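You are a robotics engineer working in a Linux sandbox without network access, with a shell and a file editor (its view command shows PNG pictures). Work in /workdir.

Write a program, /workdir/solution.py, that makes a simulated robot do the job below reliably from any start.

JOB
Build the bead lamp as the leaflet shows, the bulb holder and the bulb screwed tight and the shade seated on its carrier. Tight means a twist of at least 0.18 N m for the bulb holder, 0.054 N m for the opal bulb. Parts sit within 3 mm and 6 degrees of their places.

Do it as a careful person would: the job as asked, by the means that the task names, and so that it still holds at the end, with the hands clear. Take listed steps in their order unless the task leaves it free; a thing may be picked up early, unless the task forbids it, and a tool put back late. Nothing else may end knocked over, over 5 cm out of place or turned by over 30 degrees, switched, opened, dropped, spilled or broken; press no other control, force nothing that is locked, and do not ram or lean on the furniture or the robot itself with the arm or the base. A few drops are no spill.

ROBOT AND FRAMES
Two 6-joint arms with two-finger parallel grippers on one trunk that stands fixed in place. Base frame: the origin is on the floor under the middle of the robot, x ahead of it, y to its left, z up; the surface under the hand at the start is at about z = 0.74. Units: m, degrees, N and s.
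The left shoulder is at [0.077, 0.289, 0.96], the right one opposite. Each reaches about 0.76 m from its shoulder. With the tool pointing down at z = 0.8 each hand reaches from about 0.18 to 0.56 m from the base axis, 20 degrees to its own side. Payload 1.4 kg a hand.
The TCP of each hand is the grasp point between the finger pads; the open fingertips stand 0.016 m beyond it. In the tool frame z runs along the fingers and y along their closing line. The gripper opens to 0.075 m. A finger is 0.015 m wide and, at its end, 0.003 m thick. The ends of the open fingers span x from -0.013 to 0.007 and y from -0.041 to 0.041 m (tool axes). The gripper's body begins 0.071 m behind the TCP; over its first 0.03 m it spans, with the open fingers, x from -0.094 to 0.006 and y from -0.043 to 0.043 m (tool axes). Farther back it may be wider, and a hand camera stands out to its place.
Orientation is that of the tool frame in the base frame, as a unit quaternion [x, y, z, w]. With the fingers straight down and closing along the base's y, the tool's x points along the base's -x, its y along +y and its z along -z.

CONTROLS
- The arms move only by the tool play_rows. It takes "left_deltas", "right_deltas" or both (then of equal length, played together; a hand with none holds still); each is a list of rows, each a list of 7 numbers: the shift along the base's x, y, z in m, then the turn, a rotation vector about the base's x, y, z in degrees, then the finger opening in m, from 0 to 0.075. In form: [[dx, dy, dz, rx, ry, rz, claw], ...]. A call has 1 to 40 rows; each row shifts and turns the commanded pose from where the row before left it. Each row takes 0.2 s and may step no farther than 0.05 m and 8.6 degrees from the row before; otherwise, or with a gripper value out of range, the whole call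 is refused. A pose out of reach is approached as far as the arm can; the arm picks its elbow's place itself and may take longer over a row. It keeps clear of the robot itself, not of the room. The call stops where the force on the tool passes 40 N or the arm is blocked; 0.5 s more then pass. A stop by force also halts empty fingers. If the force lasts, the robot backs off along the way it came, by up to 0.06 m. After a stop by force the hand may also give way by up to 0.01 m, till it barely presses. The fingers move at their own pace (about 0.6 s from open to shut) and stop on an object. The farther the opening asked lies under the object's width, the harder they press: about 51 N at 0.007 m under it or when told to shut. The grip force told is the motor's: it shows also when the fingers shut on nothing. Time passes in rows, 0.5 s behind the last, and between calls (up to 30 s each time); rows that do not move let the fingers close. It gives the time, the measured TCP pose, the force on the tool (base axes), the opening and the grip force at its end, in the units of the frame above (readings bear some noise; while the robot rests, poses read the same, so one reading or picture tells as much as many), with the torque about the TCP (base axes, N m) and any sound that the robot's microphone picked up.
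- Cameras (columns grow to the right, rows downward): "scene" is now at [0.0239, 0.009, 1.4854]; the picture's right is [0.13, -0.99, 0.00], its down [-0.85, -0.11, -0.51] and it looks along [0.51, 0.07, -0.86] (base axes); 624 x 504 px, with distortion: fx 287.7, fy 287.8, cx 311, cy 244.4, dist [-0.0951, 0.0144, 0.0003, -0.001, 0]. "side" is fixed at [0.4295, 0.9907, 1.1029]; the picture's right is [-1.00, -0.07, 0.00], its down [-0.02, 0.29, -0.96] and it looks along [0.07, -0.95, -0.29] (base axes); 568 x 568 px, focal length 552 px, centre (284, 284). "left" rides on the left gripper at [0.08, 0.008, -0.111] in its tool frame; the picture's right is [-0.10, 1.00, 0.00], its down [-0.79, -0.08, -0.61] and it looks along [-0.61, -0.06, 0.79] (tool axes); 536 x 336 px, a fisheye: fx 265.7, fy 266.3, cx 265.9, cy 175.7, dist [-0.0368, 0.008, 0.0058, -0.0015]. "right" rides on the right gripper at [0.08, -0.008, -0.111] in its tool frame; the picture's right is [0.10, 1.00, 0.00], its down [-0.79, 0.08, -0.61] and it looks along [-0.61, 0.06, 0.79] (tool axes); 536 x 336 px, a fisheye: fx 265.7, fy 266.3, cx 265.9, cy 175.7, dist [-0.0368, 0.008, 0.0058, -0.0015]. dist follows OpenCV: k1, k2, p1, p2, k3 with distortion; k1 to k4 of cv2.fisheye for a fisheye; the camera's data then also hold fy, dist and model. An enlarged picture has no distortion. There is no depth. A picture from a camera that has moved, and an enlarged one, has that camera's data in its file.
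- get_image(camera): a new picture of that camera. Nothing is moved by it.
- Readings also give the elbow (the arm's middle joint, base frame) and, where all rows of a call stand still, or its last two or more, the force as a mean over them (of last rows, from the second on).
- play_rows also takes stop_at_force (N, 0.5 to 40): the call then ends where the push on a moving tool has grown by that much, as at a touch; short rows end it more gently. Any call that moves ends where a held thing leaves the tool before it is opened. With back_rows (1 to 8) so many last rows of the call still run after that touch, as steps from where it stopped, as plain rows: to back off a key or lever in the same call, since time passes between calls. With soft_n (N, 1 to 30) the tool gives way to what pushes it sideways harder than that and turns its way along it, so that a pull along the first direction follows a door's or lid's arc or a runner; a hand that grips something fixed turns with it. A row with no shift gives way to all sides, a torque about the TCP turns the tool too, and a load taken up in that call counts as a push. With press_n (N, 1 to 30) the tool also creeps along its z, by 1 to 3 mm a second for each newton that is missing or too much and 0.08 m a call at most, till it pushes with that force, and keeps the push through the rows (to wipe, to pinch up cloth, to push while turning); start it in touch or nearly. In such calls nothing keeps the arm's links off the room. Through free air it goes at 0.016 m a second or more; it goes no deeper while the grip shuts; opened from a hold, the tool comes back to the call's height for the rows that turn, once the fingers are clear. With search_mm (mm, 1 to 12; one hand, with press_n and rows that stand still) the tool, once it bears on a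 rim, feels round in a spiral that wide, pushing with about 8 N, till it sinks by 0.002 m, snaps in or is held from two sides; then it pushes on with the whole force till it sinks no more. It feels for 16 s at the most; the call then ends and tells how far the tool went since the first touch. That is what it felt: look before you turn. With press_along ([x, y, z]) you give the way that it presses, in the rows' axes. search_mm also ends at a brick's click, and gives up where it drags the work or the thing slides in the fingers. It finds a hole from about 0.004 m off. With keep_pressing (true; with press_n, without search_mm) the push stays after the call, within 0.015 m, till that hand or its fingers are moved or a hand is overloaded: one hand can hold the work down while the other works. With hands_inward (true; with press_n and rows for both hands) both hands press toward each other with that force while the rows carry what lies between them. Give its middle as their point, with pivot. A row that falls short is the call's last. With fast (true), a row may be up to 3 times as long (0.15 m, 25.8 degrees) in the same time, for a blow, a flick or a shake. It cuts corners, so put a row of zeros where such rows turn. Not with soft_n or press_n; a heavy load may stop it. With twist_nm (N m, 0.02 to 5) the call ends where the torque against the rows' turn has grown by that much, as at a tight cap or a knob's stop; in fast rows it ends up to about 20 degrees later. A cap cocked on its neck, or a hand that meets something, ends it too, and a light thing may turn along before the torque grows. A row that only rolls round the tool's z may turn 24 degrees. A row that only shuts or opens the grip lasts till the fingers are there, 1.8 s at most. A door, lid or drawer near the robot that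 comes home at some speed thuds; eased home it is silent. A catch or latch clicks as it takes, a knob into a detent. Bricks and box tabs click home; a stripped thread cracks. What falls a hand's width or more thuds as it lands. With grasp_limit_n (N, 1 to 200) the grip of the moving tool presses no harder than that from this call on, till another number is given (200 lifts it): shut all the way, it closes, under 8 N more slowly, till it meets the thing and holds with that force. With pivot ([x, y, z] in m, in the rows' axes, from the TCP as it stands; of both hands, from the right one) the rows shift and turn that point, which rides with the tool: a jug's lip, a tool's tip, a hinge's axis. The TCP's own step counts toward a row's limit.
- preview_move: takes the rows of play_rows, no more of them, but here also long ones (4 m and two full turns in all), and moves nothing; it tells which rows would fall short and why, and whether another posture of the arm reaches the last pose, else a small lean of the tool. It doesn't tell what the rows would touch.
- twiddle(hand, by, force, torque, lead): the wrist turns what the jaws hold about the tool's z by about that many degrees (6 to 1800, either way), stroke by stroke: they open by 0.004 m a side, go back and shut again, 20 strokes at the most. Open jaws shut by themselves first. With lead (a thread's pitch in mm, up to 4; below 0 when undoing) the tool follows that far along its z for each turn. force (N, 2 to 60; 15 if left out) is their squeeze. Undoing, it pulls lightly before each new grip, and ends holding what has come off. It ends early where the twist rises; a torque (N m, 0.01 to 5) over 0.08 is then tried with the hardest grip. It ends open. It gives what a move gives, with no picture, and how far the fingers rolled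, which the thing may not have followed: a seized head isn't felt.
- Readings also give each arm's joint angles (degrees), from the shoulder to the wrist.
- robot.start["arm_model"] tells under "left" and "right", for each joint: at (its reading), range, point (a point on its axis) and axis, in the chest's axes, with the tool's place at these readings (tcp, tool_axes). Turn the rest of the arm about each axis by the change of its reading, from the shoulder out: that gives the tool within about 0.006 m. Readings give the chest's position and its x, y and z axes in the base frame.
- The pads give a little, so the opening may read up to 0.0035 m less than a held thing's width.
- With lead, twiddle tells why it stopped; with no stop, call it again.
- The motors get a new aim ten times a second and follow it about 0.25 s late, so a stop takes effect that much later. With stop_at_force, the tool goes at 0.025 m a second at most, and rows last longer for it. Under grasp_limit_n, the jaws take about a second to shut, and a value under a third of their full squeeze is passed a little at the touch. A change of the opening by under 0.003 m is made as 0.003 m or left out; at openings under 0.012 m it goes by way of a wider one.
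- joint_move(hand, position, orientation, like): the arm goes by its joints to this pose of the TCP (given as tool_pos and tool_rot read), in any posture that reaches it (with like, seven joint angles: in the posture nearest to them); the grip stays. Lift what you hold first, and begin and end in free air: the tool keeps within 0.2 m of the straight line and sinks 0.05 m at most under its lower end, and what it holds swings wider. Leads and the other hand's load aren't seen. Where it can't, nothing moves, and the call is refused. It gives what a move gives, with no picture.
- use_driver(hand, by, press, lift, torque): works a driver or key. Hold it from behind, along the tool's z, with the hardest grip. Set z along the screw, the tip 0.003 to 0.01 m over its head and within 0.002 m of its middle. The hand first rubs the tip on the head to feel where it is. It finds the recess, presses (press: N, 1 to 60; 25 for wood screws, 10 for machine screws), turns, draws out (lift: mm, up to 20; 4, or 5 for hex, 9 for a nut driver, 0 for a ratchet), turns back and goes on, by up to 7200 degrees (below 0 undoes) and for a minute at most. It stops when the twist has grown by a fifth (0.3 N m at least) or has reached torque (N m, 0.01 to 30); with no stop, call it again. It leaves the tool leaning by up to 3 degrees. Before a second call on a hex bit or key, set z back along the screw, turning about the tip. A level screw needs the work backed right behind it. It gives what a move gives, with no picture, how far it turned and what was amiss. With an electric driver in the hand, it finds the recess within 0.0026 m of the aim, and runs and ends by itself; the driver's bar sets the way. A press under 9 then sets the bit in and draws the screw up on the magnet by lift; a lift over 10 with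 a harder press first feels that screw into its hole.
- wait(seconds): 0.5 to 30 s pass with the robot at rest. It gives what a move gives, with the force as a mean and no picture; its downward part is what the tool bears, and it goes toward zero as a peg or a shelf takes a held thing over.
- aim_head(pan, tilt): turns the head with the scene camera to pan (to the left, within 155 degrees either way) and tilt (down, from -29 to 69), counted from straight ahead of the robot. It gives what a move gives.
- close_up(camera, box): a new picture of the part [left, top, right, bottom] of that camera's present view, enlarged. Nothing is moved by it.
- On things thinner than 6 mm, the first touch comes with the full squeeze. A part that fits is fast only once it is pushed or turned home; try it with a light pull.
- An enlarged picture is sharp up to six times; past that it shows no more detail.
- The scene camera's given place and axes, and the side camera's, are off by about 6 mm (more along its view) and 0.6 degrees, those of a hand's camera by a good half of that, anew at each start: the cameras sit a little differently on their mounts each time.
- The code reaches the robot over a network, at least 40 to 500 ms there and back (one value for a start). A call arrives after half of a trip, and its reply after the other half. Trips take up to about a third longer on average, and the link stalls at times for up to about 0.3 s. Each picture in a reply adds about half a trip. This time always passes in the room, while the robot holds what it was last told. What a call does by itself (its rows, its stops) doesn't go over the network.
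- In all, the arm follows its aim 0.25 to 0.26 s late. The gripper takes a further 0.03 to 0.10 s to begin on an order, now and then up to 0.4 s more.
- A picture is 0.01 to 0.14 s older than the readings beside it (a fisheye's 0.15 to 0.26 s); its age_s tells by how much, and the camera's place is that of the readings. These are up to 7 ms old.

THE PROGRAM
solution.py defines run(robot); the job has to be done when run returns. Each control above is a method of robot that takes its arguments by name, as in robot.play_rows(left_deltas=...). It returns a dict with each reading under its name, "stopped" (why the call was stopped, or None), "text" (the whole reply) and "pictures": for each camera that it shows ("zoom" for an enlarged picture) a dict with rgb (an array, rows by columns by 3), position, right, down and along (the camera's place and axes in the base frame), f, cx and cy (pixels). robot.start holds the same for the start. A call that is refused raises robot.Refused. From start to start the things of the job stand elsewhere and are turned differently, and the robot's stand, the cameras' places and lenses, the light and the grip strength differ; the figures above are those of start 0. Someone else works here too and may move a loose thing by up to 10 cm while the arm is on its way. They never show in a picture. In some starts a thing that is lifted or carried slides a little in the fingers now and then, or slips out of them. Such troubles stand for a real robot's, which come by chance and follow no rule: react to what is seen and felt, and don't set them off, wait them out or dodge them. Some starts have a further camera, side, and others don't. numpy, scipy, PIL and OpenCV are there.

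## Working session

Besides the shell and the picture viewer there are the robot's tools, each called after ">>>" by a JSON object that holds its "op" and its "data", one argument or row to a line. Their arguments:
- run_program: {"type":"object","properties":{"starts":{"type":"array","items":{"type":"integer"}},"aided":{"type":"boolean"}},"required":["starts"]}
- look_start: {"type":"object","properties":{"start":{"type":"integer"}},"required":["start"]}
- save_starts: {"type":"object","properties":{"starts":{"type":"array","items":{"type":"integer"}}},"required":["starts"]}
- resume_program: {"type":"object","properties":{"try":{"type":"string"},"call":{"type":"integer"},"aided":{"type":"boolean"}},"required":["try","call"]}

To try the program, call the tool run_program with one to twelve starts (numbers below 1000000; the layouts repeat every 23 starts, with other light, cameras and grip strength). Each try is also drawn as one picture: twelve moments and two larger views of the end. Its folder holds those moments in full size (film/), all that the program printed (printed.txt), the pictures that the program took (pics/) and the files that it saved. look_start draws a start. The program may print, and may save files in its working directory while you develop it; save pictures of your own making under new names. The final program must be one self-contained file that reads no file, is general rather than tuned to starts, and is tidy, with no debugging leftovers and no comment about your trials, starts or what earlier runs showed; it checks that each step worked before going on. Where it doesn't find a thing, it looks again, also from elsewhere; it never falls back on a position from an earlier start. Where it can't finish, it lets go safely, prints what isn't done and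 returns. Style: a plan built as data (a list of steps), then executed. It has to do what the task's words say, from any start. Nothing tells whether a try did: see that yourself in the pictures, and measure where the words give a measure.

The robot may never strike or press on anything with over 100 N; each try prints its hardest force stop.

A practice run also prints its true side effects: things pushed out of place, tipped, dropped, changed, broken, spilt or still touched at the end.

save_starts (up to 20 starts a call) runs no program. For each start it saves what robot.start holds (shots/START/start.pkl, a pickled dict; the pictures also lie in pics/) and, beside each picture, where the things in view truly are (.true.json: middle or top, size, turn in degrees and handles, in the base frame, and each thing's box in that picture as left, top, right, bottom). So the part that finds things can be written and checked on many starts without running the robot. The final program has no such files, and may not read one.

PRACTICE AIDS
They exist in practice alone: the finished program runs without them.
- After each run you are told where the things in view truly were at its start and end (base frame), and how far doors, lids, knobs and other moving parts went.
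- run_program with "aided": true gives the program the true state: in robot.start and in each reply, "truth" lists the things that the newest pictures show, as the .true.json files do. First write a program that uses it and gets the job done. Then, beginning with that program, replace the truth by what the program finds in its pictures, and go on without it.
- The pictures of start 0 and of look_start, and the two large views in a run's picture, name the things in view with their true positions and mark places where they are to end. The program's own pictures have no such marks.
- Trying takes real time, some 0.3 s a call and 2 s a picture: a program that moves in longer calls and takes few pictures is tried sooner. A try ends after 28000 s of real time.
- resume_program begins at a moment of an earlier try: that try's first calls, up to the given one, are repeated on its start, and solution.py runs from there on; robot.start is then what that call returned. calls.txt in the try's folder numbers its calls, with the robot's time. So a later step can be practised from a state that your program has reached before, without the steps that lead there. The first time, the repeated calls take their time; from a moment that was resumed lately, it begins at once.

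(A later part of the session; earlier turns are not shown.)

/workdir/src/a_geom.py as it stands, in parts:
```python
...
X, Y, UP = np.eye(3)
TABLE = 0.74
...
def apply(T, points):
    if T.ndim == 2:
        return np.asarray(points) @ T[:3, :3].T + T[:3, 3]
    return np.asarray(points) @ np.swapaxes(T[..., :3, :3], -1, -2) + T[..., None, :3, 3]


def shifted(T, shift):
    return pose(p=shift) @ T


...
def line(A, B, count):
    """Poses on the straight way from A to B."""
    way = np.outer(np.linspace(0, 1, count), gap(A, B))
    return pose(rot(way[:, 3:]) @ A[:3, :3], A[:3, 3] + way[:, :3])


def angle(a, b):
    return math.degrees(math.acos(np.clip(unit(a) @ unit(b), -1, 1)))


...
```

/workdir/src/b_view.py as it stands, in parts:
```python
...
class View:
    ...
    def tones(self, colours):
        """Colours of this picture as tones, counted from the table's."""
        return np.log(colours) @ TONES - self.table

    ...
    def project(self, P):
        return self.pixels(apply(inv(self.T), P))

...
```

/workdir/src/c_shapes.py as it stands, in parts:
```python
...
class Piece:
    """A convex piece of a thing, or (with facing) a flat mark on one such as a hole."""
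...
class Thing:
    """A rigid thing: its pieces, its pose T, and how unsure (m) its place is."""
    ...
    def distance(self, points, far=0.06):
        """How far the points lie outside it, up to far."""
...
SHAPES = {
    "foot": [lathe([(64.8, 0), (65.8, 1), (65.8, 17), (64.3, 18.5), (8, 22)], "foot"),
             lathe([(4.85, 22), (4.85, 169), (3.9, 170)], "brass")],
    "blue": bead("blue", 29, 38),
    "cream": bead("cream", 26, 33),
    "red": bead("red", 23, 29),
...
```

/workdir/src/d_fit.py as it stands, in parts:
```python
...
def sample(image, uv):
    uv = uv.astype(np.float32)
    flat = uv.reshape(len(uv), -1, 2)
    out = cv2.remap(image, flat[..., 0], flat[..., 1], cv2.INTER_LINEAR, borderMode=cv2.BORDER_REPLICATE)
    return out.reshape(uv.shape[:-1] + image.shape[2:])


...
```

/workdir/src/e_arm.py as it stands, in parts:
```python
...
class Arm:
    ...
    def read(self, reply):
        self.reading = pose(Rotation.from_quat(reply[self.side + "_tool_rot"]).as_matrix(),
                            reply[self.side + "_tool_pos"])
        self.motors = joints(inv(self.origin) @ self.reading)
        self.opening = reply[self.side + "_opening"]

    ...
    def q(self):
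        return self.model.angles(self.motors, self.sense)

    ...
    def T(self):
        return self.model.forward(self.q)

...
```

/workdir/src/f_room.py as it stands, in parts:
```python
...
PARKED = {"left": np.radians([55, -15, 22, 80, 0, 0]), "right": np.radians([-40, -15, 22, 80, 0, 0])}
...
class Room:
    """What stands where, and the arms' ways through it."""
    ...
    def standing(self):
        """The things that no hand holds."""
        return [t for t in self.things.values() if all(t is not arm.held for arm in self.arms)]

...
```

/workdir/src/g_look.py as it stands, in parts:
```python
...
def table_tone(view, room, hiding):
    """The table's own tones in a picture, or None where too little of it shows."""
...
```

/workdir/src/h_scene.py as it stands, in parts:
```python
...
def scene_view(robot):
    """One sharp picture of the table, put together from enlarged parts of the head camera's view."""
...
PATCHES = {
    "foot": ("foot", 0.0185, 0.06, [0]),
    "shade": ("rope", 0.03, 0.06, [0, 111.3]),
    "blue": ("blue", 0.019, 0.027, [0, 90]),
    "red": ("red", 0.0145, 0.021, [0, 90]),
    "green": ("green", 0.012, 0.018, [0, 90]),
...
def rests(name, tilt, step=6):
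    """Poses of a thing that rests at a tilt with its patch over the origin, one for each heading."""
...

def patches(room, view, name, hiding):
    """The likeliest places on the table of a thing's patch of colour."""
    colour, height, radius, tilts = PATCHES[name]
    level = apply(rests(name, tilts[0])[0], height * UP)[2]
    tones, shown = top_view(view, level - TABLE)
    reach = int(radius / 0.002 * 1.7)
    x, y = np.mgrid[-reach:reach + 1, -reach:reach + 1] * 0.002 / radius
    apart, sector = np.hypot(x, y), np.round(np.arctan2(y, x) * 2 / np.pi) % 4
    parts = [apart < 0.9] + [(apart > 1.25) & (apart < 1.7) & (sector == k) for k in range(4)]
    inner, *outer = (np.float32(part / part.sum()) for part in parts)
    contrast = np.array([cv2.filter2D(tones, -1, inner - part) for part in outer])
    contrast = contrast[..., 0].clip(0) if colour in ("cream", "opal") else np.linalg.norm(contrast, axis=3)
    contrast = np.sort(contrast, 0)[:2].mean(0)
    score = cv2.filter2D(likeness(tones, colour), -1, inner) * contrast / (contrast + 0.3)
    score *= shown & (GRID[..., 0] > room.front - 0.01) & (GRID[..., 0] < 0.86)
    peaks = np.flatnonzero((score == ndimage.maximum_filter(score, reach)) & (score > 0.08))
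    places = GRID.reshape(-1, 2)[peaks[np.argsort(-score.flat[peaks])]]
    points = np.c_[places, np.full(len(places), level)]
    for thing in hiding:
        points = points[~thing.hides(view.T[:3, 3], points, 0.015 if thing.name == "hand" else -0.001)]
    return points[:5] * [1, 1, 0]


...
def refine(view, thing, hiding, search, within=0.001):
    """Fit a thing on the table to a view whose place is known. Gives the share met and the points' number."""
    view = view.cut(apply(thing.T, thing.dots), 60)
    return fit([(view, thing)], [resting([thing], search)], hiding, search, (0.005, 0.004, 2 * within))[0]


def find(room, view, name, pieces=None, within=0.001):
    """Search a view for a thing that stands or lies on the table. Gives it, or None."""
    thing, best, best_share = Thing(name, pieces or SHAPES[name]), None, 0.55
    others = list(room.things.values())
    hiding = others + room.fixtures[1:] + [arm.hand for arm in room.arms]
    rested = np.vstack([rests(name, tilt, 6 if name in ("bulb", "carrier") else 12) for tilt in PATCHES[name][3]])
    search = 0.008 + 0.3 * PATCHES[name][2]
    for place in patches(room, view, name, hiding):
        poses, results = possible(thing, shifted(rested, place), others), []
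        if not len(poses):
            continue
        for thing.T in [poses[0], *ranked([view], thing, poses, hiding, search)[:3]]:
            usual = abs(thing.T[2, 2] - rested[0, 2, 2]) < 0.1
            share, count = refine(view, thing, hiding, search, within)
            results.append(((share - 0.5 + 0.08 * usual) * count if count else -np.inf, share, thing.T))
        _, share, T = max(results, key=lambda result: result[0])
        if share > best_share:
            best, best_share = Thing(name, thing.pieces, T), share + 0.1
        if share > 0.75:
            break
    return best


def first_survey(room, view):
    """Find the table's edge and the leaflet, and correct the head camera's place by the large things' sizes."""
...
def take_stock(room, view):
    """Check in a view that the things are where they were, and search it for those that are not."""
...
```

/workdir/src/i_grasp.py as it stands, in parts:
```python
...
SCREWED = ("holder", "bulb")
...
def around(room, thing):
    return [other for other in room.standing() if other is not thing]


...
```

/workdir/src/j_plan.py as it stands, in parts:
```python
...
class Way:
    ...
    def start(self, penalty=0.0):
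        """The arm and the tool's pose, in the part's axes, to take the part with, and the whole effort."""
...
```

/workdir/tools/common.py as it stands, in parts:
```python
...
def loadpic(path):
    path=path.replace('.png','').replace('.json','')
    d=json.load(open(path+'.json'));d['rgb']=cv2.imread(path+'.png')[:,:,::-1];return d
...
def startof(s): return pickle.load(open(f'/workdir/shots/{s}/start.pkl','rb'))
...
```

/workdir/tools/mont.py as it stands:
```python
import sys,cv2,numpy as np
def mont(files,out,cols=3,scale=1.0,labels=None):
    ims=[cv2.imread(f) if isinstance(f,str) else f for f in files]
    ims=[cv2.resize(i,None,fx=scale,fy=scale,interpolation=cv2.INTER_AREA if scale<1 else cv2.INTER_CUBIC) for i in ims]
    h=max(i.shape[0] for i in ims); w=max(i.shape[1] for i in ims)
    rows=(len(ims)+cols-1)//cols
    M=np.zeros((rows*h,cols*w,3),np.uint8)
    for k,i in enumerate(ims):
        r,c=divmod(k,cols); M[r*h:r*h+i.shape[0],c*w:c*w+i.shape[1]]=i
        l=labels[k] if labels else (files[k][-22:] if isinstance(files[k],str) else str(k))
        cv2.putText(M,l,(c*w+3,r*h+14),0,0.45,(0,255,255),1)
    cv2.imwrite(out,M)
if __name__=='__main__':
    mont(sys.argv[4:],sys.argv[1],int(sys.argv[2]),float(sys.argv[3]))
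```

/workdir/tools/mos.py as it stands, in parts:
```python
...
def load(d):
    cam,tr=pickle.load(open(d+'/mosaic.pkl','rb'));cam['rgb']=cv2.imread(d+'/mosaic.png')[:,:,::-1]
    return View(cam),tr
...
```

```bash
cd /workdir; cat > /tmp/conv.py <<'E'
import sys,pickle,numpy as np
sys.path.insert(0,'/workdir/src')
import c_shapes
for s in range(23):
    d=pickle.load(open('/workdir/shots/layout%d.pkl'%s,'rb'))
    fx=[(t.pieces[0].points,t.T) if not isinstance(t,tuple) else t for t in d[2]]
    d=(d[0],d[1],fx);pickle.dump(d,open('/workdir/shots/layout%d.pkl'%s,'wb'))
    tl=lambda n:round(np.degrees(np.arccos(d[0][n][2,2])))
    print(s,len(d[0]),round(d[1],2),len(d[2]),'foot',d[0]['foot'][:2,3].round(2),'bulb',d[0]['bulb'][:2,3].round(2),tl('bulb'),'holder',d[0]['holder'][:2,3].round(2),tl('holder'),'shade',d[0]['shade'][:2,3].round(2),'car',d[0]['carrier'][:2,3].round(2))
E
python3 /tmp/conv.py; cat tools/mos.py | head -20; rm -f view/a.png; python3 tools/mont.py view/a.png 2 1.5 runs/023_start37/look001.jpg runs/023_start37/look002.jpg runs/023_start43/look001.jpg runs/023_start43/look002.jpg
```

```text
0 10 0.24 1 foot [0.55 0.01] bulb [ 0.57 -0.24] 71 holder [0.29 0.16] 90 shade [ 0.32 -0.14] car [0.38 0.38]
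1 10 0.21 1 foot [ 0.34 -0.1 ] bulb [ 0.45 -0.13] 102 holder [0.5  0.11] 90 shade [ 0.54 -0.37] car [0.42 0.49]
2 10 0.3 1 foot [0.57 0.02] bulb [ 0.71 -0.12] 71 holder [ 0.33 -0.06] 90 shade [ 0.44 -0.31] car [0.41 0.38]
3 10 0.2 1 foot [0.48 0.11] bulb [ 0.32 -0.15] 71 holder [0.34 0.12] 90 shade [ 0.51 -0.23] car [0.41 0.57]
4 10 0.31 1 foot [0.62 0.02] bulb [ 0.66 -0.2 ] 71 holder [ 0.47 -0.02] 90 shade [ 0.44 -0.24] car [0.47 0.39]
5 10 0.26 1 foot [0.47 0.1 ] bulb [ 0.37 -0.21] 71 holder [ 0.39 -0.04] 90 shade [ 0.53 -0.25] car [0.5  0.57]
6 10 0.22 1 foot [0.45 0.13] bulb [ 0.56 -0.02] 71 holder [0.57 0.07] 90 shade [ 0.56 -0.24] car [0.4  0.52]
7 10 0.31 1 foot [0.59 0.05] bulb [ 0.76 -0.12] 71 holder [ 0.5  -0.08] 90 shade [ 0.51 -0.37] car [0.54 0.44]
8 10 0.3 1 foot [0.52 0.01] bulb [ 0.71 -0.09] 71 holder [ 0.7  -0.33] 90 shade [ 0.44 -0.3 ] car [0.46 0.55]
9 10 0.26 1 foot [0.47 0.09] bulb [0.64 0.03] 71 holder [ 0.45 -0.06] 90 shade [ 0.41 -0.22] car [0.46 0.54]
10 10 0.2 1 foot [0.42 0.16] bulb [ 0.49 -0.1 ] 71 holder [0.52 0.14] 90 shade [ 0.47 -0.21] car [0.37 0.44]
11 10 0.21 1 foot [0.47 0.13] bulb [ 0.6 -0.1] 71 holder [ 0.4  -0.06] 90 shade [ 0.35 -0.34] car [0.44 0.47]
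12 9 0.25 1 foot [0.44 0.14] bulb [0.65 0.12] 71 holder [0.57 0.22] 90 shade [ 0.49 -0.18] car [0.53 0.57]
13 10 0.3 1 foot [0.52 0.07] bulb [ 0.4  -0.06] 71 holder [0.35 0.06] 90 shade [ 0.57 -0.37] car [0.5  0.48]
14 10 0.26 1 foot [0.5  0.12] bulb [0.67 0.02] 71 holder [0.42 0.01] 90 shade [ 0.43 -0.19] car [0.47 0.56]
15 10 0.21 1 foot [ 0.3  -0.12] bulb [0.5  0.01] 71 holder [0.34 0.03] 90 shade [ 0.49 -0.36] car [0.38 0.44]
16 10 0.26 1 foot [0.53 0.05] bulb [ 0.53 -0.15] 102 holder [ 0.31 -0.06] 90 shade [ 0.48 -0.38] car [0.5  0.36]
17 10 0.21 1 foot [ 0.29 -0.12] bulb [ 0.6  -0.22] 71 holder [ 0.41 -0.03] 90 shade [ 0.42 -0.46] car [0.42 0.31]
18 10 0.25 1 foot [0.47 0.11] bulb [0.63 0.01] 71 holder [ 0.33 -0.06] 90 shade [ 0.55 -0.23] car [0.41 0.46]
19 9 0.21 1 foot [0.48 0.05] bulb [ 0.53 -0.11] 71 holder [ 0.32 -0.03] 90 shade [ 0.26 -0.2 ] car [0.37 0.51]
20 10 0.21 1 foot [0.42 0.22] bulb [ 0.41 -0.04] 71 holder [0.37 0.03] 90 shade [ 0.44 -0.26] car [0.5  0.58]
21 10 0.2 1 foot [0.44 0.1 ] bulb [ 0.22 -0.11] 71 holder [ 0.59 -0.  ] 90 shade [ 0.37 -0.26] car [0.37 0.54]
22 10 0.25 1 foot [0.46 0.1 ] bulb [0.65 0.  ] 71 holder [ 0.33 -0.19] 90 shade [ 0.65 -0.26] car [0.45 0.46]
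import sys;sys.path.insert(0,'/workdir/tools')
from common import *
from h_scene import *
HH=dict(foot=85,blue=19,cream=16.5,red=14.5,green=12,carrier=8,shade=66,holder=21,bulb=35,block=11)
def mosaics(): return sorted(os.path.dirname(p) for p in glob.glob('/workdir/runs/*/mosaic.pkl'))
def load(d):
    cam,tr=pickle.load(open(d+'/mosaic.pkl','rb'));cam['rgb']=cv2.imread(d+'/mosaic.png')[:,:,::-1]
    return View(cam),tr
def true_thing(n,t):
    R=rot(UP*np.radians(t['yaw']))@rot([0,np.radians(t['tilt']),0])
    return Thing(n,SHAPES[n],pose(R,np.array(t['centre'])-R[:,2]*HH[n]/1000))
```

View /workdir/view/a.png

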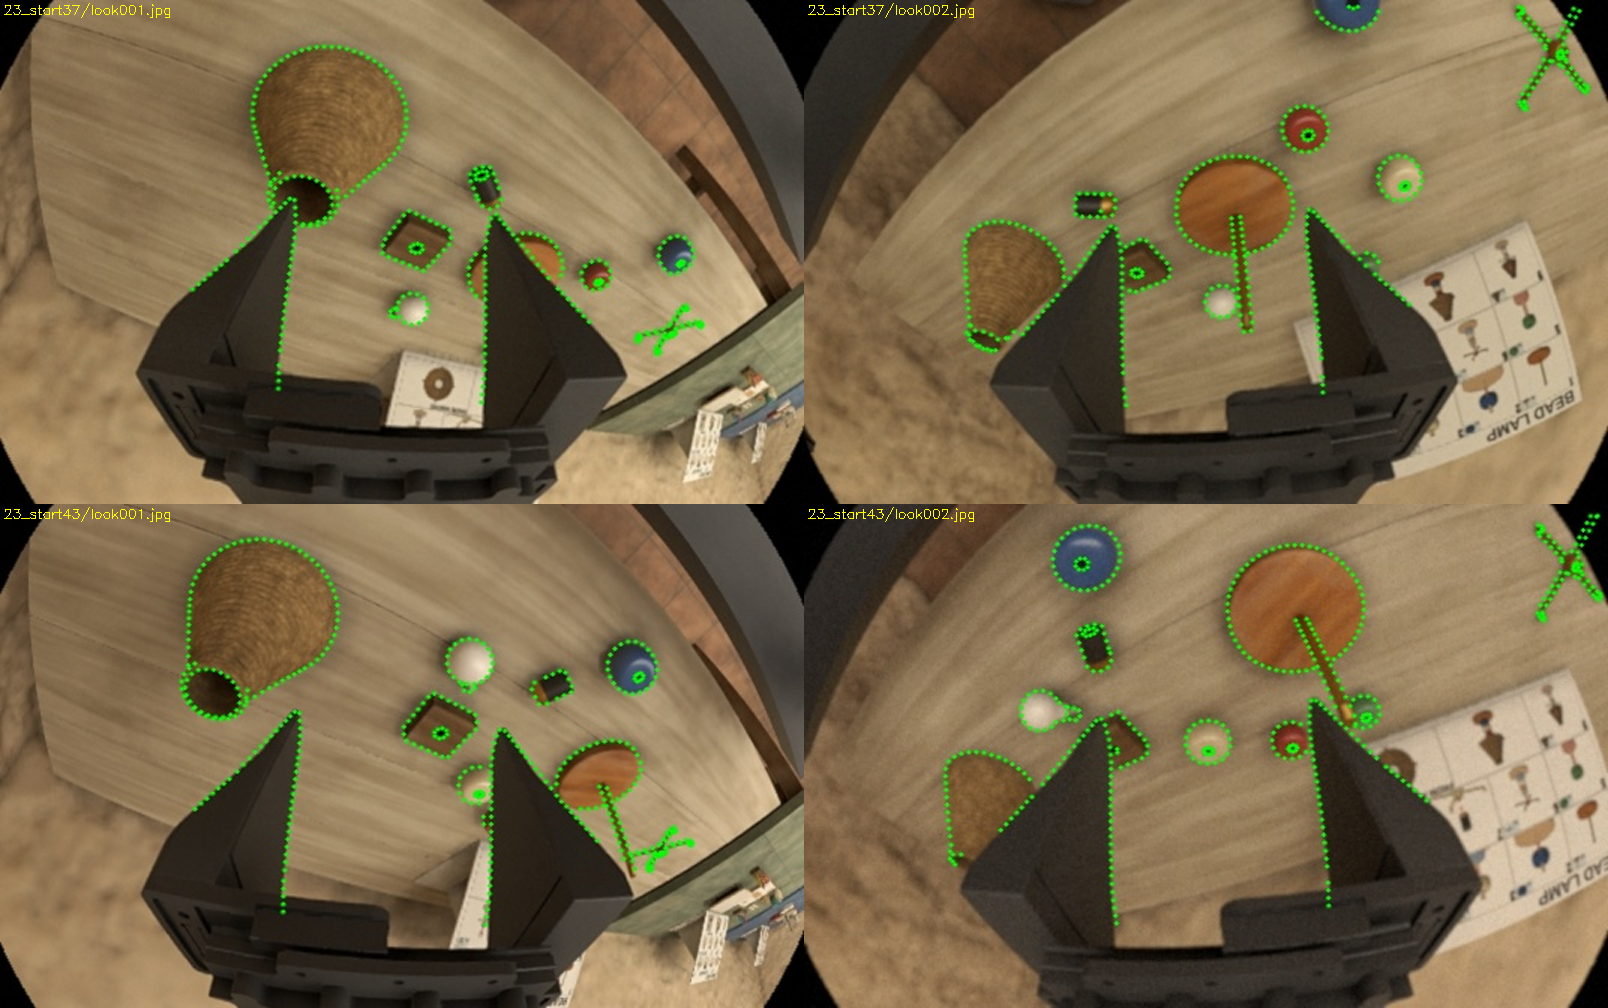

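```bash
cd /workdir; python3 - <<'E'
import pickle
for s in (12,19): print(s,list(pickle.load(open('shots/layout%d.pkl'%s,'rb'))[0]))
E
rm -f view/a.png; python3 tools/mont.py view/a.png 1 0.75 runs/023_start35/survey1.jpg runs/023_start42/survey1.jpg
```

```text
12 ['foot', 'shade', 'blue', 'red', 'green', 'block', 'bulb', 'holder', 'carrier']
19 ['foot', 'shade', 'blue', 'red', 'green', 'block', 'bulb', 'holder', 'carrier']
```

View /workdir/view/a.png

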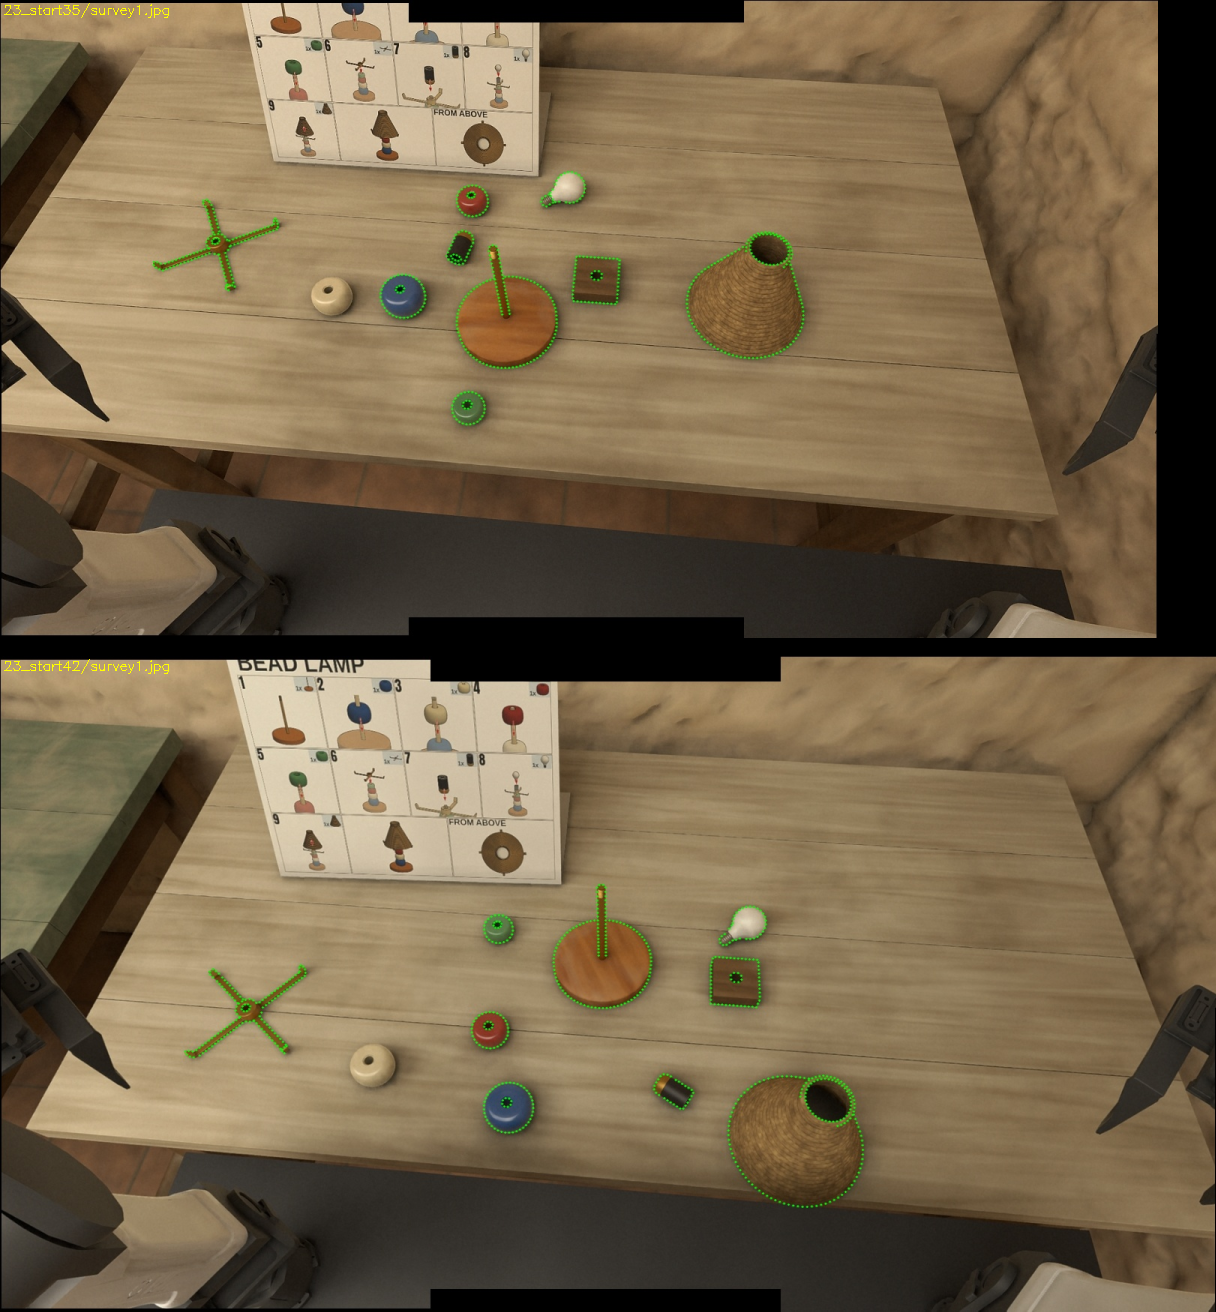

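```bash
cd /workdir; ls runs/023_start35/pics | head -40 | tr '\n' ' '; cat tools/common.py; cat runs/023_start35/pics/009*.json | head -c 600
```

```text
000_left.json 000_left.png 000_right.json 000_right.png 000_scene.json 000_scene.png 000_side.json 000_side.png 001_right.json 001_right.png 002_left.json 002_left.png 010_scene.json 010_scene.png 011_zoom.json 011_zoom.png 012_zoom.json 012_zoom.png 013_zoom.json 013_zoom.png 014_zoom.json 014_zoom.png 015_zoom.json 015_zoom.png 016_zoom.json 016_zoom.png 019_right.json 019_right.png 023_left.json 023_left.png import sys;sys.path.insert(0,'/workdir/src');sys.path.insert(0,'/workdir/tools')
import json,glob,pickle,os
from b_view import *
from mont import mont
np.set_printoptions(precision=4,suppress=True,linewidth=170)
def loadpic(path):
    path=path.replace('.png','').replace('.json','')
    d=json.load(open(path+'.json'));d['rgb']=cv2.imread(path+'.png')[:,:,::-1];return d
def truth(s):
    T={}
    for f in glob.glob(f'/workdir/shots/{s}/pics/*.true.json'):
        for t in json.load(open(f))['things']: T[t['name']]=t
    return T
def startof(s): return pickle.load(open(f'/workdir/shots/{s}/start.pkl','rb'))
def lastrun(k=1): return sorted(glob.glob('/workdir/runs/*'))[-k]
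def plot(series,w=900,h=200,grid=1.0):
    im=np.full((h,w,3),255,np.uint8);al=np.concatenate(series);lo,hi=al.min()-.1*grid,al.max()+.1*grid
    Y=lambda v:h-1-(np.asarray(v)-lo)/(hi-lo)*(h-1)
    for g in np.arange(np.ceil(lo/grid),hi/grid): cv2.line(im,(0,int(Y(g*grid))),(w,int(Y(g*grid))),(215,215,215))
    for i in range(0,len(series[0]),10): cv2.line(im,(int(i*(w-1)/len(series[0])),0),(int(i*(w-1)/len(series[0])),h),(215,215,215))
    for s,c in zip(series,((0,0,0),(0,0,255),(255,0,0),(0,150,0))):
        p=np.c_[np.arange(len(s))*(w-1)/len(s),Y(s)]
        cv2.polylines(im,[(p*16).astype(np.int32)],False,c,1,cv2.LINE_AA,4)
        for x in p: cv2.circle(im,(int(x[0]),int(x[1])),2,c,-1)
    return imcat: 'runs/023_start35/pics/009*.json': No such file or directory
```

```bash
cd /workdir; cat > tools/replay.py <<'E'
import sys;sys.path.insert(0,'/workdir/tools')
from common import *
from h_scene import *
class F: pass
def fake_room(s,layout=False):
    f=F();f.start=startof(s%23) if os.path.exists('/workdir/shots/%d/start.pkl'%(s%23)) else startof(0);room=Room(f)
    for a in room.arms: a.motors=PARKED[a.side]
    if layout:
        Ts,room.front,fx=pickle.load(open('/workdir/shots/layout%d.pkl'%(s%23),'rb'))
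        room.things={n:Thing(n,SHAPES[n],T) for n,T in Ts.items()};room.fixtures+=[Thing('leaflet',[Piece(p,None)],T) for p,T in fx]
    return room
class Replay:
    def __init__(s,d,k=0):
        fs=sorted(glob.glob(d+'/pics/*.png'));i=[j for j,f in enumerate(fs) if f.endswith('_scene.png')][1+k];s.fs=fs[i:]
    def get_image(s,camera): return dict(pictures={camera:loadpic(s.fs.pop(0))})
    def close_up(s,camera,box): return dict(pictures={'zoom':loadpic(s.fs.pop(0))})
def mosaic(d,k=0): return scene_view(Replay(d,k))
E
cat > /tmp/t.py <<'E'
import sys;sys.path.insert(0,'/workdir/tools')
from replay import *
for s in (35,42):
    v=mosaic('/workdir/runs/023_start%d'%s);room=fake_room(s)
    v.table=table_tone(v,room,[]);first_survey(room,v);take_stock(room,v);print(v.table,list(room.things))
    hiding=list(room.things.values())+room.fixtures[1:]+[a.hand for a in room.arms]
    P=patches(room,v,'cream',hiding);print(P)
    for p in P[:3]:
        t=Thing('cream',SHAPES['cream'],shifted(rests('cream',0)[0],p))
        print(refine(v,t,hiding,0.015),t.T[:3,3])
        uv=v.project(t.centre);a=np.linspace(0,6.28,8,endpoint=False)
        if p is P[0] or 1: print(v.tones(sample(v.image,(uv+17*np.c_[np.cos(a),np.sin(a)])[None]))[0].round(2).T)
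E
python3 /tmp/t.py
```

```text
[4.8981 0.3119 0.5881] ['foot', 'shade', 'blue', 'red', 'green', 'block', 'bulb', 'holder', 'carrier']
[[0.512 0.19  0.   ]
 [0.508 0.248 0.   ]
 [0.586 0.19  0.   ]
 [0.424 0.32  0.   ]
 [0.566 0.546 0.   ]]
(0.28205128205128205, 39) [0.5165 0.2057 0.74  ]
[[ 0.02  0.02  0.05  0.03 -0.12 -1.68 -1.   -0.29]
 [-0.01 -0.02 -0.04 -0.04  0.01 -0.15  0.02  0.03]
 [ 0.01 -0.04 -0.02 -0.04 -0.04 -0.28 -0.04  0.02]]
(0.18421052631578946, 38) [0.514  0.2546 0.74  ]
[[ 0.01  0.02 -0.03  0.04  0.08  0.04  0.04 -0.02]
 [-0.01 -0.03 -0.01 -0.04 -0.04 -0.01 -0.    0.01]
 [-0.02 -0.06 -0.05 -0.06 -0.01  0.01  0.02  0.01]]
(0.3225806451612903, 31) [0.5772 0.1996 0.74  ]
[[ 0.01  0.01 -0.24 -1.21 -0.56 -0.15 -0.14 -0.03]
 [ 0.01  0.01  0.03  0.05  0.46  0.03  0.02  0.01]
 [-0.04 -0.05 -0.01  0.02  1.21  0.02 -0.05 -0.02]]
[4.9336 0.259  0.5427] ['foot', 'shade', 'blue', 'red', 'green', 'block', 'bulb', 'holder', 'carrier']
[[ 0.268 -0.086  0.   ]
 [ 0.354  0.542  0.   ]
 [ 0.372  0.452  0.   ]
 [ 0.322  0.488  0.   ]
 [ 0.412  0.508  0.   ]]
(0.24444444444444444, 45) [ 0.2764 -0.0911  0.74  ]
[[-0.08 -0.1  -0.05 -0.04 -0.1  -0.08  0.01 -0.01]
 [ 0.01  0.03  0.02  0.   -0.   -0.   -0.02 -0.01]
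 [-0.01 -0.02 -0.01 -0.02  0.   -0.03 -0.04 -0.03]]
(0.2682926829268293, 41) [0.3649 0.5452 0.74  ]
[[ 0.13  0.22  0.2   0.22  0.17  0.19  0.15  0.21]
 [-0.02 -0.04 -0.03 -0.04 -0.01 -0.02 -0.01 -0.03]
 [-0.06 -0.09 -0.1  -0.1  -0.07 -0.06 -0.03 -0.08]]
(0.2558139534883721, 43) [0.3666 0.4502 0.74  ]
[[ 0.09  0.17  0.17  0.18  0.08  0.1   0.07  0.19]
 [-0.03 -0.03 -0.03 -0.05 -0.01 -0.02 -0.   -0.03]
 [-0.06 -0.07 -0.06 -0.06 -0.06 -0.05 -0.01 -0.08]]
```

```bash
cd /workdir; python3 - <<'E'
import re
s=open('src/h_scene.py').read()
s=s.replace('''def patches(room, view, name, hiding):
    """The likeliest places on the table of a thing's patch of colour."""
    colour, height, radius, tilts = PATCHES[name]
    level = apply(rests(name, tilts[0])[0], height * UP)[2]
''','''def patches(room, view, hiding, colour, level, radius):
    """The likeliest places on the table under a round patch of colour at a level."""
''')
s=s.replace('''    for place in patches(room, view, name, hiding):
        poses, results''','''    places = patches(room, view, hiding, colour, apply(rested[0], height * UP)[2], radius)
    if name == "cream":
        places = np.vstack([patches(room, view, hiding, "hole", TABLE + 0.0315, 0.0055), places])
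    for place in places:
        poses, results''')
s=s.replace('''    rested = np.vstack([rests(name, tilt, 6 if name in ("bulb", "carrier") else 12) for tilt in PATCHES[name][3]])
    search = 0.008 + 0.3 * PATCHES[name][2]
''','''    colour, height, radius, tilts = PATCHES[name]
    rested = np.vstack([rests(name, tilt, 6 if name in ("bulb", "carrier") else 12) for tilt in tilts])
    search = 0.008 + 0.3 * radius
''')
open('src/h_scene.py','w').write(s)
E
cat > /tmp/t.py <<'E'
import sys;sys.path.insert(0,'/workdir/tools')
from replay import *
import time
for s in range(35,46):
    t0=time.time()
    v=mosaic('/workdir/runs/023_start%d'%s);room=fake_room(s)
    v.table=table_tone(v,room,[]);first_survey(room,v);take_stock(room,v)
    th=list(room.things.values())
    print(s,len(th),'%.1f'%(time.time()-t0),' '.join('%s%.0f'%(t.name[:3],100*refine(v,t,th,0.002)[0]) for t in th),room.things['cream'].T[:3,3],round(angle(room.things['cream'].axis,UP)))
    pickle.dump(({n:t.T for n,t in room.things.items()},room.front,[(t.pieces[0].points,t.T) for t in room.fixtures[1:]]),open('/workdir/shots/layout%d.pkl'%(s%23),'wb'))
E
timeout 500 python3 /tmp/t.py
```

```text
35 10 8.8 foo100 sha100 blu100 red100 gre100 blo100 bul100 cre100 hol100 car100 [0.4554 0.3793 0.74  ] 0
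36 10 8.3 foo100 sha100 blu100 red100 gre100 blo100 bul100 cre100 hol100 car100 [0.3889 0.1712 0.74  ] 0
37 10 9.7 foo100 sha100 blu100 red100 gre100 blo100 bul100 cre100 hol100 car100 [0.5471 0.3048 0.74  ] 0
38 10 8.1 foo100 sha100 blu100 red100 gre100 blo100 bul100 cre100 hol100 car100 [0.4264 0.2539 0.74  ] 0
39 10 8.8 foo100 sha100 blu100 red100 gre100 blo100 bul100 cre100 hol100 car100 [ 0.4242 -0.211   0.74  ] 0
40 10 10.1 foo100 sha100 blu100 red100 gre100 blo100 bul100 cre100 hol100 car100 [0.3944 0.073  0.74  ] 0
41 10 10.3 foo100 sha100 blu100 red100 gre100 blo100 bul100 cre100 hol100 car100 [0.5831 0.1485 0.74  ] 0
42 10 10.0 foo100 sha100 blu100 red100 gre100 blo100 bul100 cre100 hol100 car100 [0.3069 0.3208 0.74  ] 0
43 10 9.4 foo100 sha100 blu100 red100 gre100 blo100 bul100 cre100 hol100 car100 [0.5226 0.0642 0.74  ] 0
44 10 10.5 foo100 sha100 blu100 red100 gre100 blo100 bul100 cre100 hol100 car100 [0.2945 0.2765 0.74  ] 0
45 10 9.4 foo100 sha100 blu100 red100 gre100 blo100 bul100 cre100 hol100 car100 [0.6422 0.1232 0.74  ] 0
```

```bash
cd /workdir; f=$(find . -name prims.py -not -path './runs/*' | head -1); echo $f; grep -n "^def " $f; sed -n '/^def move_foot/,/^def /p' $f | head -50; sed -n '/^def thread/,/^def /p' $f | head -60; ls runs | tr '\n' ' '; nproc
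```

```text
./exp/prims.py
1:def pick(room,arm,thing,leans):
20:def rod_effort(room,arm,thing,grips,spins=SPINS):
26:def aligned(thing,point):
28:def hover(room,arm,height=0.174):
40:def thread(room,arm,seat):
58:def begin(robot):
65:def move_foot(room,R,site):
77:def restore(robot,run,name,start):
def move_foot(room,R,site):
    foot=room.things['foot'];site=np.array(site+[TABLE]);G=grasps('foot')
    pick(room,R,foot,table_effort(room,R,foot,alike('foot',pose(p=site)),G).min(1))
    P=alike('foot',pose(p=site));c=table_effort(room,R,foot,P,inv(R.grip)[None])[0];goal=P[c.argmin()]
    room.travel(R,R.solve(shifted(goal@inv(R.grip),0.03*UP))[0],0.5,True);R.play([],1)
    look(room,R,slip=0.003)
    T=aligned(foot,site)@inv(R.grip)
    R.move(shifted(T,0.004*UP),0.2);log('over',gap(T,R.T)*MM)
    R.bias*=0;R.move(T,0.2,push=[0,0,0],free=False);log('down',gap(T,R.T)*MM)
    R.held=None;R.set_claw(0.04);log('open',gap(T,R.T)*MM);foot.T=aligned(foot,foot.T[:3,3]*[1,1,0]+TABLE*UP)
    R.move(backed(R.T,0.03),rest=2);look(room,R,{'foot':0.006});room.park(R);save(room,'foot')

def restore(robot,run,name,start):
def thread(room,arm,seat):
    thing=arm.held;foot=room.things['foot']
    close=lambda:np.vstack([apply(thing.T,thing.dots),foot.at(0.08)])
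    hover(room,arm)
    for k in range(5):
        goal=aligned(thing,foot.at(0.158))
        arm.move(goal@inv(arm.grip),0.08,free=False,rest=2);g=gap(thing.T,goal);log('entered',g*MM)
        look(room,arm,{'foot':0.001},slip=0.002,close=close());g=gap(thing.T,goal);log('entered',g*MM)
        if g[2]>-0.007: break
        goal=aligned(thing,foot.at(0.174));arm.move(goal@inv(arm.grip),0.3);arm.settle(goal@inv(arm.grip),0.0006,thing.at(0));log('align',gap(thing.T,goal)*MM)
    else: raise Trouble('not in')
    hs=np.arange(0.16,seat,-0.002);Ts=np.array([aligned(thing,foot.at(h))@inv(arm.grip) for h in hs])
    q,spare=arm.solve(Ts);free=room.clearance(arm,q,gape(thing.name),things=[foot]);ok=np.cumprod((free>0)&(spare>0)).sum()
    h=hs[max(ok-1,0)];log('down to',h,'seat',seat)
    goal=aligned(thing,foot.at(h));arm.move(goal@inv(arm.grip),0.25,free=False);log('down',gap(thing.T,goal)*MM)
    arm.held=None;arm.set_claw(gape(thing.name));thing.T=aligned(thing,foot.at(seat));room.lamp.append(thing)
    arm.move(backed(arm.T,0.04),rest=2)
    look(room,arm,{'foot':0.002})
def begin(robot):
003_start5 004_start5 005_start18 005_start21 005_start5 006_start6 007_start6 007_start9 008_start6 008_start9 009_start6 010_start10 010_start6 011_start23 011_start24 011_start25 011_start26 011_start27 011_start28 011_start29 011_start30 011_start31 011_start32 011_start33 011_start34 012_start6 013_start6 014_start6 015_start6 016_start6 017_start6 018_start6 019_start6 020_start6 021_start6 022_start6 023_start35 023_start36 023_start37 023_start38 023_start39 023_start40 023_start41 023_start42 023_start43 023_start44 023_start45 2
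```

```bash
cd /workdir; cat >> src/j_plan.py <<'E'


def site_costs(room, points):
    """How ill places on the table suit the lamp: it must be in easy reach, with room to take the parts round it."""
    near, far = np.sort([np.linalg.norm(points[:, :2] - arm.origin[:2, 3], axis=1) for arm in room.arms], 0)
    cost = 40 * (near - 0.37).clip(0) + 300 * (near - 0.425).clip(0) + 100 * (0.25 - near).clip(0)
    cost += 12 * (far - 0.48).clip(0) + 500 * (room.front + 0.072 - points[:, 0]).clip(0)
    for thing in around(room, room.things["foot"]) + room.fixtures[1:]:
        free = thing.distance(points + 0.01 * UP, 0.3)
        wish = 0.15 if thing.name in SCREWED else 0.12 if thing.name in ("shade", "leaflet") else 0.1
        cost += 40 * (wish - free).clip(0) + 1000 * (0.082 - free).clip(0)
    return cost
E
cat > /tmp/t.py <<'E'
import sys;sys.path.insert(0,'/workdir/tools')
from replay import *
from l_screw import *
ims=[]
for s in range(23):
    room=fake_room(s,True);P=places(room,0.01);c=site_costs(room,P);p=P[c.argmin()];foot=room.things['foot']
    r=[np.linalg.norm(p[:2]-a.origin[:2,3]) for a in room.arms]
    fr=sorted((t.distance(p[None]+0.01*UP,0.3)[0],t.name) for t in around(room,foot))
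    print(s,'front %.2f'%room.front,'site',p[:2].round(2),'cost %.1f'%c.min(),'now %.1f'%site_costs(room,foot.T[None,:3,3])[0],'r',np.round(r,2),' '.join('%s %.3f'%(n,d) for d,n in fr[:3]))
    im=np.full((260,420,3),255,np.uint8);px=lambda q:(int(230-q[1]*330),int(300-q[0]*330))
    cv2.line(im,px((room.front,-.6)),px((room.front,.7)),(0,0,0))
    for t in room.standing()+room.fixtures[1:]:
        for pc in t.pieces:
            cv2.polylines(im,[cv2.convexHull(np.array([px(q) for q in apply(t.T,pc.points)]))],True,dict(blue=(255,0,0),red=(0,0,255),green=(0,160,0),holder=(0,0,0),bulb=(200,0,200)).get(t.name,(90,130,160)))
    cv2.circle(im,px(p),int(.066*330),(0,200,255),2);cv2.putText(im,str(s),(5,20),0,.6,(0,0,0))
    for a in room.arms: cv2.circle(im,px(a.origin[:2,3]),int(.42*330),(220,220,220))
    ims.append(im)
ims.append(ims[0]*0);cv2.imwrite('/workdir/view/a.png',np.vstack([np.hstack(ims[i:i+4]) for i in range(0,24,4)]))
E
rm -f view/a.png; timeout 500 python3 /tmp/t.py
```

```text
0 front 0.24 site [ 0.32 -0.34] cost 2.6 now 53.1 r [0.27 0.69] shade 0.118 block 0.156 bulb 0.247
1 front 0.21 site [ 0.29 -0.1 ] cost 0.0 now 2.0 r [0.31 0.46] green 0.114 red 0.145 block 0.148
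2 front 0.30 site [ 0.4  -0.14] cost 4.8 now 56.3 r [0.37 0.55] holder 0.083 shade 0.093 block 0.136
3 front 0.20 site [ 0.28 -0.01] cost 1.7 now 17.9 r [0.36 0.38] bulb 0.113 holder 0.144 block 0.150
4 front 0.31 site [ 0.39 -0.43] cost 3.9 now 73.2 r [0.35 0.8 ] shade 0.118 block 0.218 blue 0.300
5 front 0.26 site [0.34 0.13] cost 0.4 now 13.7 r [0.52 0.33] holder 0.152 cream 0.153 block 0.175
6 front 0.22 site [ 0.3  -0.11] cost 0.0 now 7.1 r [0.31 0.48] block 0.143 green 0.168 bulb 0.197
7 front 0.31 site [0.39 0.05] cost 2.6 now 60.7 r [0.48 0.42] blue 0.091 holder 0.141 block 0.151
8 front 0.30 site [0.38 0.03] cost 1.8 now 42.6 r [0.46 0.42] red 0.100 green 0.151 block 0.167
9 front 0.26 site [0.34 0.07] cost 1.1 now 20.4 r [0.47 0.36] red 0.098 holder 0.125 block 0.152
10 front 0.20 site [ 0.28 -0.03] cost 0.0 now 4.1 r [0.35 0.39] bulb 0.152 shade 0.172 red 0.174
11 front 0.21 site [ 0.29 -0.14] cost 1.4 now 11.0 r [0.28 0.5 ] holder 0.119 shade 0.123 blue 0.126
12 front 0.25 site [ 0.33 -0.05] cost 0.0 now 6.1 r [0.37 0.44] shade 0.123 block 0.155 green 0.198
13 front 0.30 site [ 0.38 -0.27] cost 2.1 now 34.6 r [0.32 0.65] shade 0.122 bulb 0.150 block 0.157
14 front 0.26 site [0.34 0.16] cost 0.9 now 23.3 r [0.54 0.31] red 0.102 blue 0.121 holder 0.145
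15 front 0.21 site [ 0.29 -0.17] cost 0.5 now 1.7 r [0.26 0.52] block 0.147 holder 0.153 shade 0.178
16 front 0.26 site [0.34 0.26] cost 1.9 now 42.9 r [0.62 0.28] red 0.098 carrier 0.099 blue 0.100
17 front 0.21 site [ 0.29 -0.12] cost 0.0 now 0.2 r [0.29 0.48] blue 0.120 block 0.133 holder 0.151
18 front 0.25 site [ 0.33 -0.25] cost 1.6 now 11.2 r [0.27 0.61] shade 0.137 holder 0.149 block 0.160
19 front 0.21 site [0.37 0.07] cost 2.5 now 25.5 r [0.48 0.39] red 0.092 blue 0.101 holder 0.115
20 front 0.21 site [0.3  0.24] cost 1.4 now 1.9 r [0.59 0.25] blue 0.124 holder 0.151 block 0.244
21 front 0.20 site [0.28 0.15] cost 0.6 now 3.4 r [0.5  0.27] blue 0.091 cream 0.101 block 0.153
22 front 0.25 site [0.4  0.13] cost 1.4 now 12.2 r [0.55 0.38] red 0.099 blue 0.100 block 0.187
```

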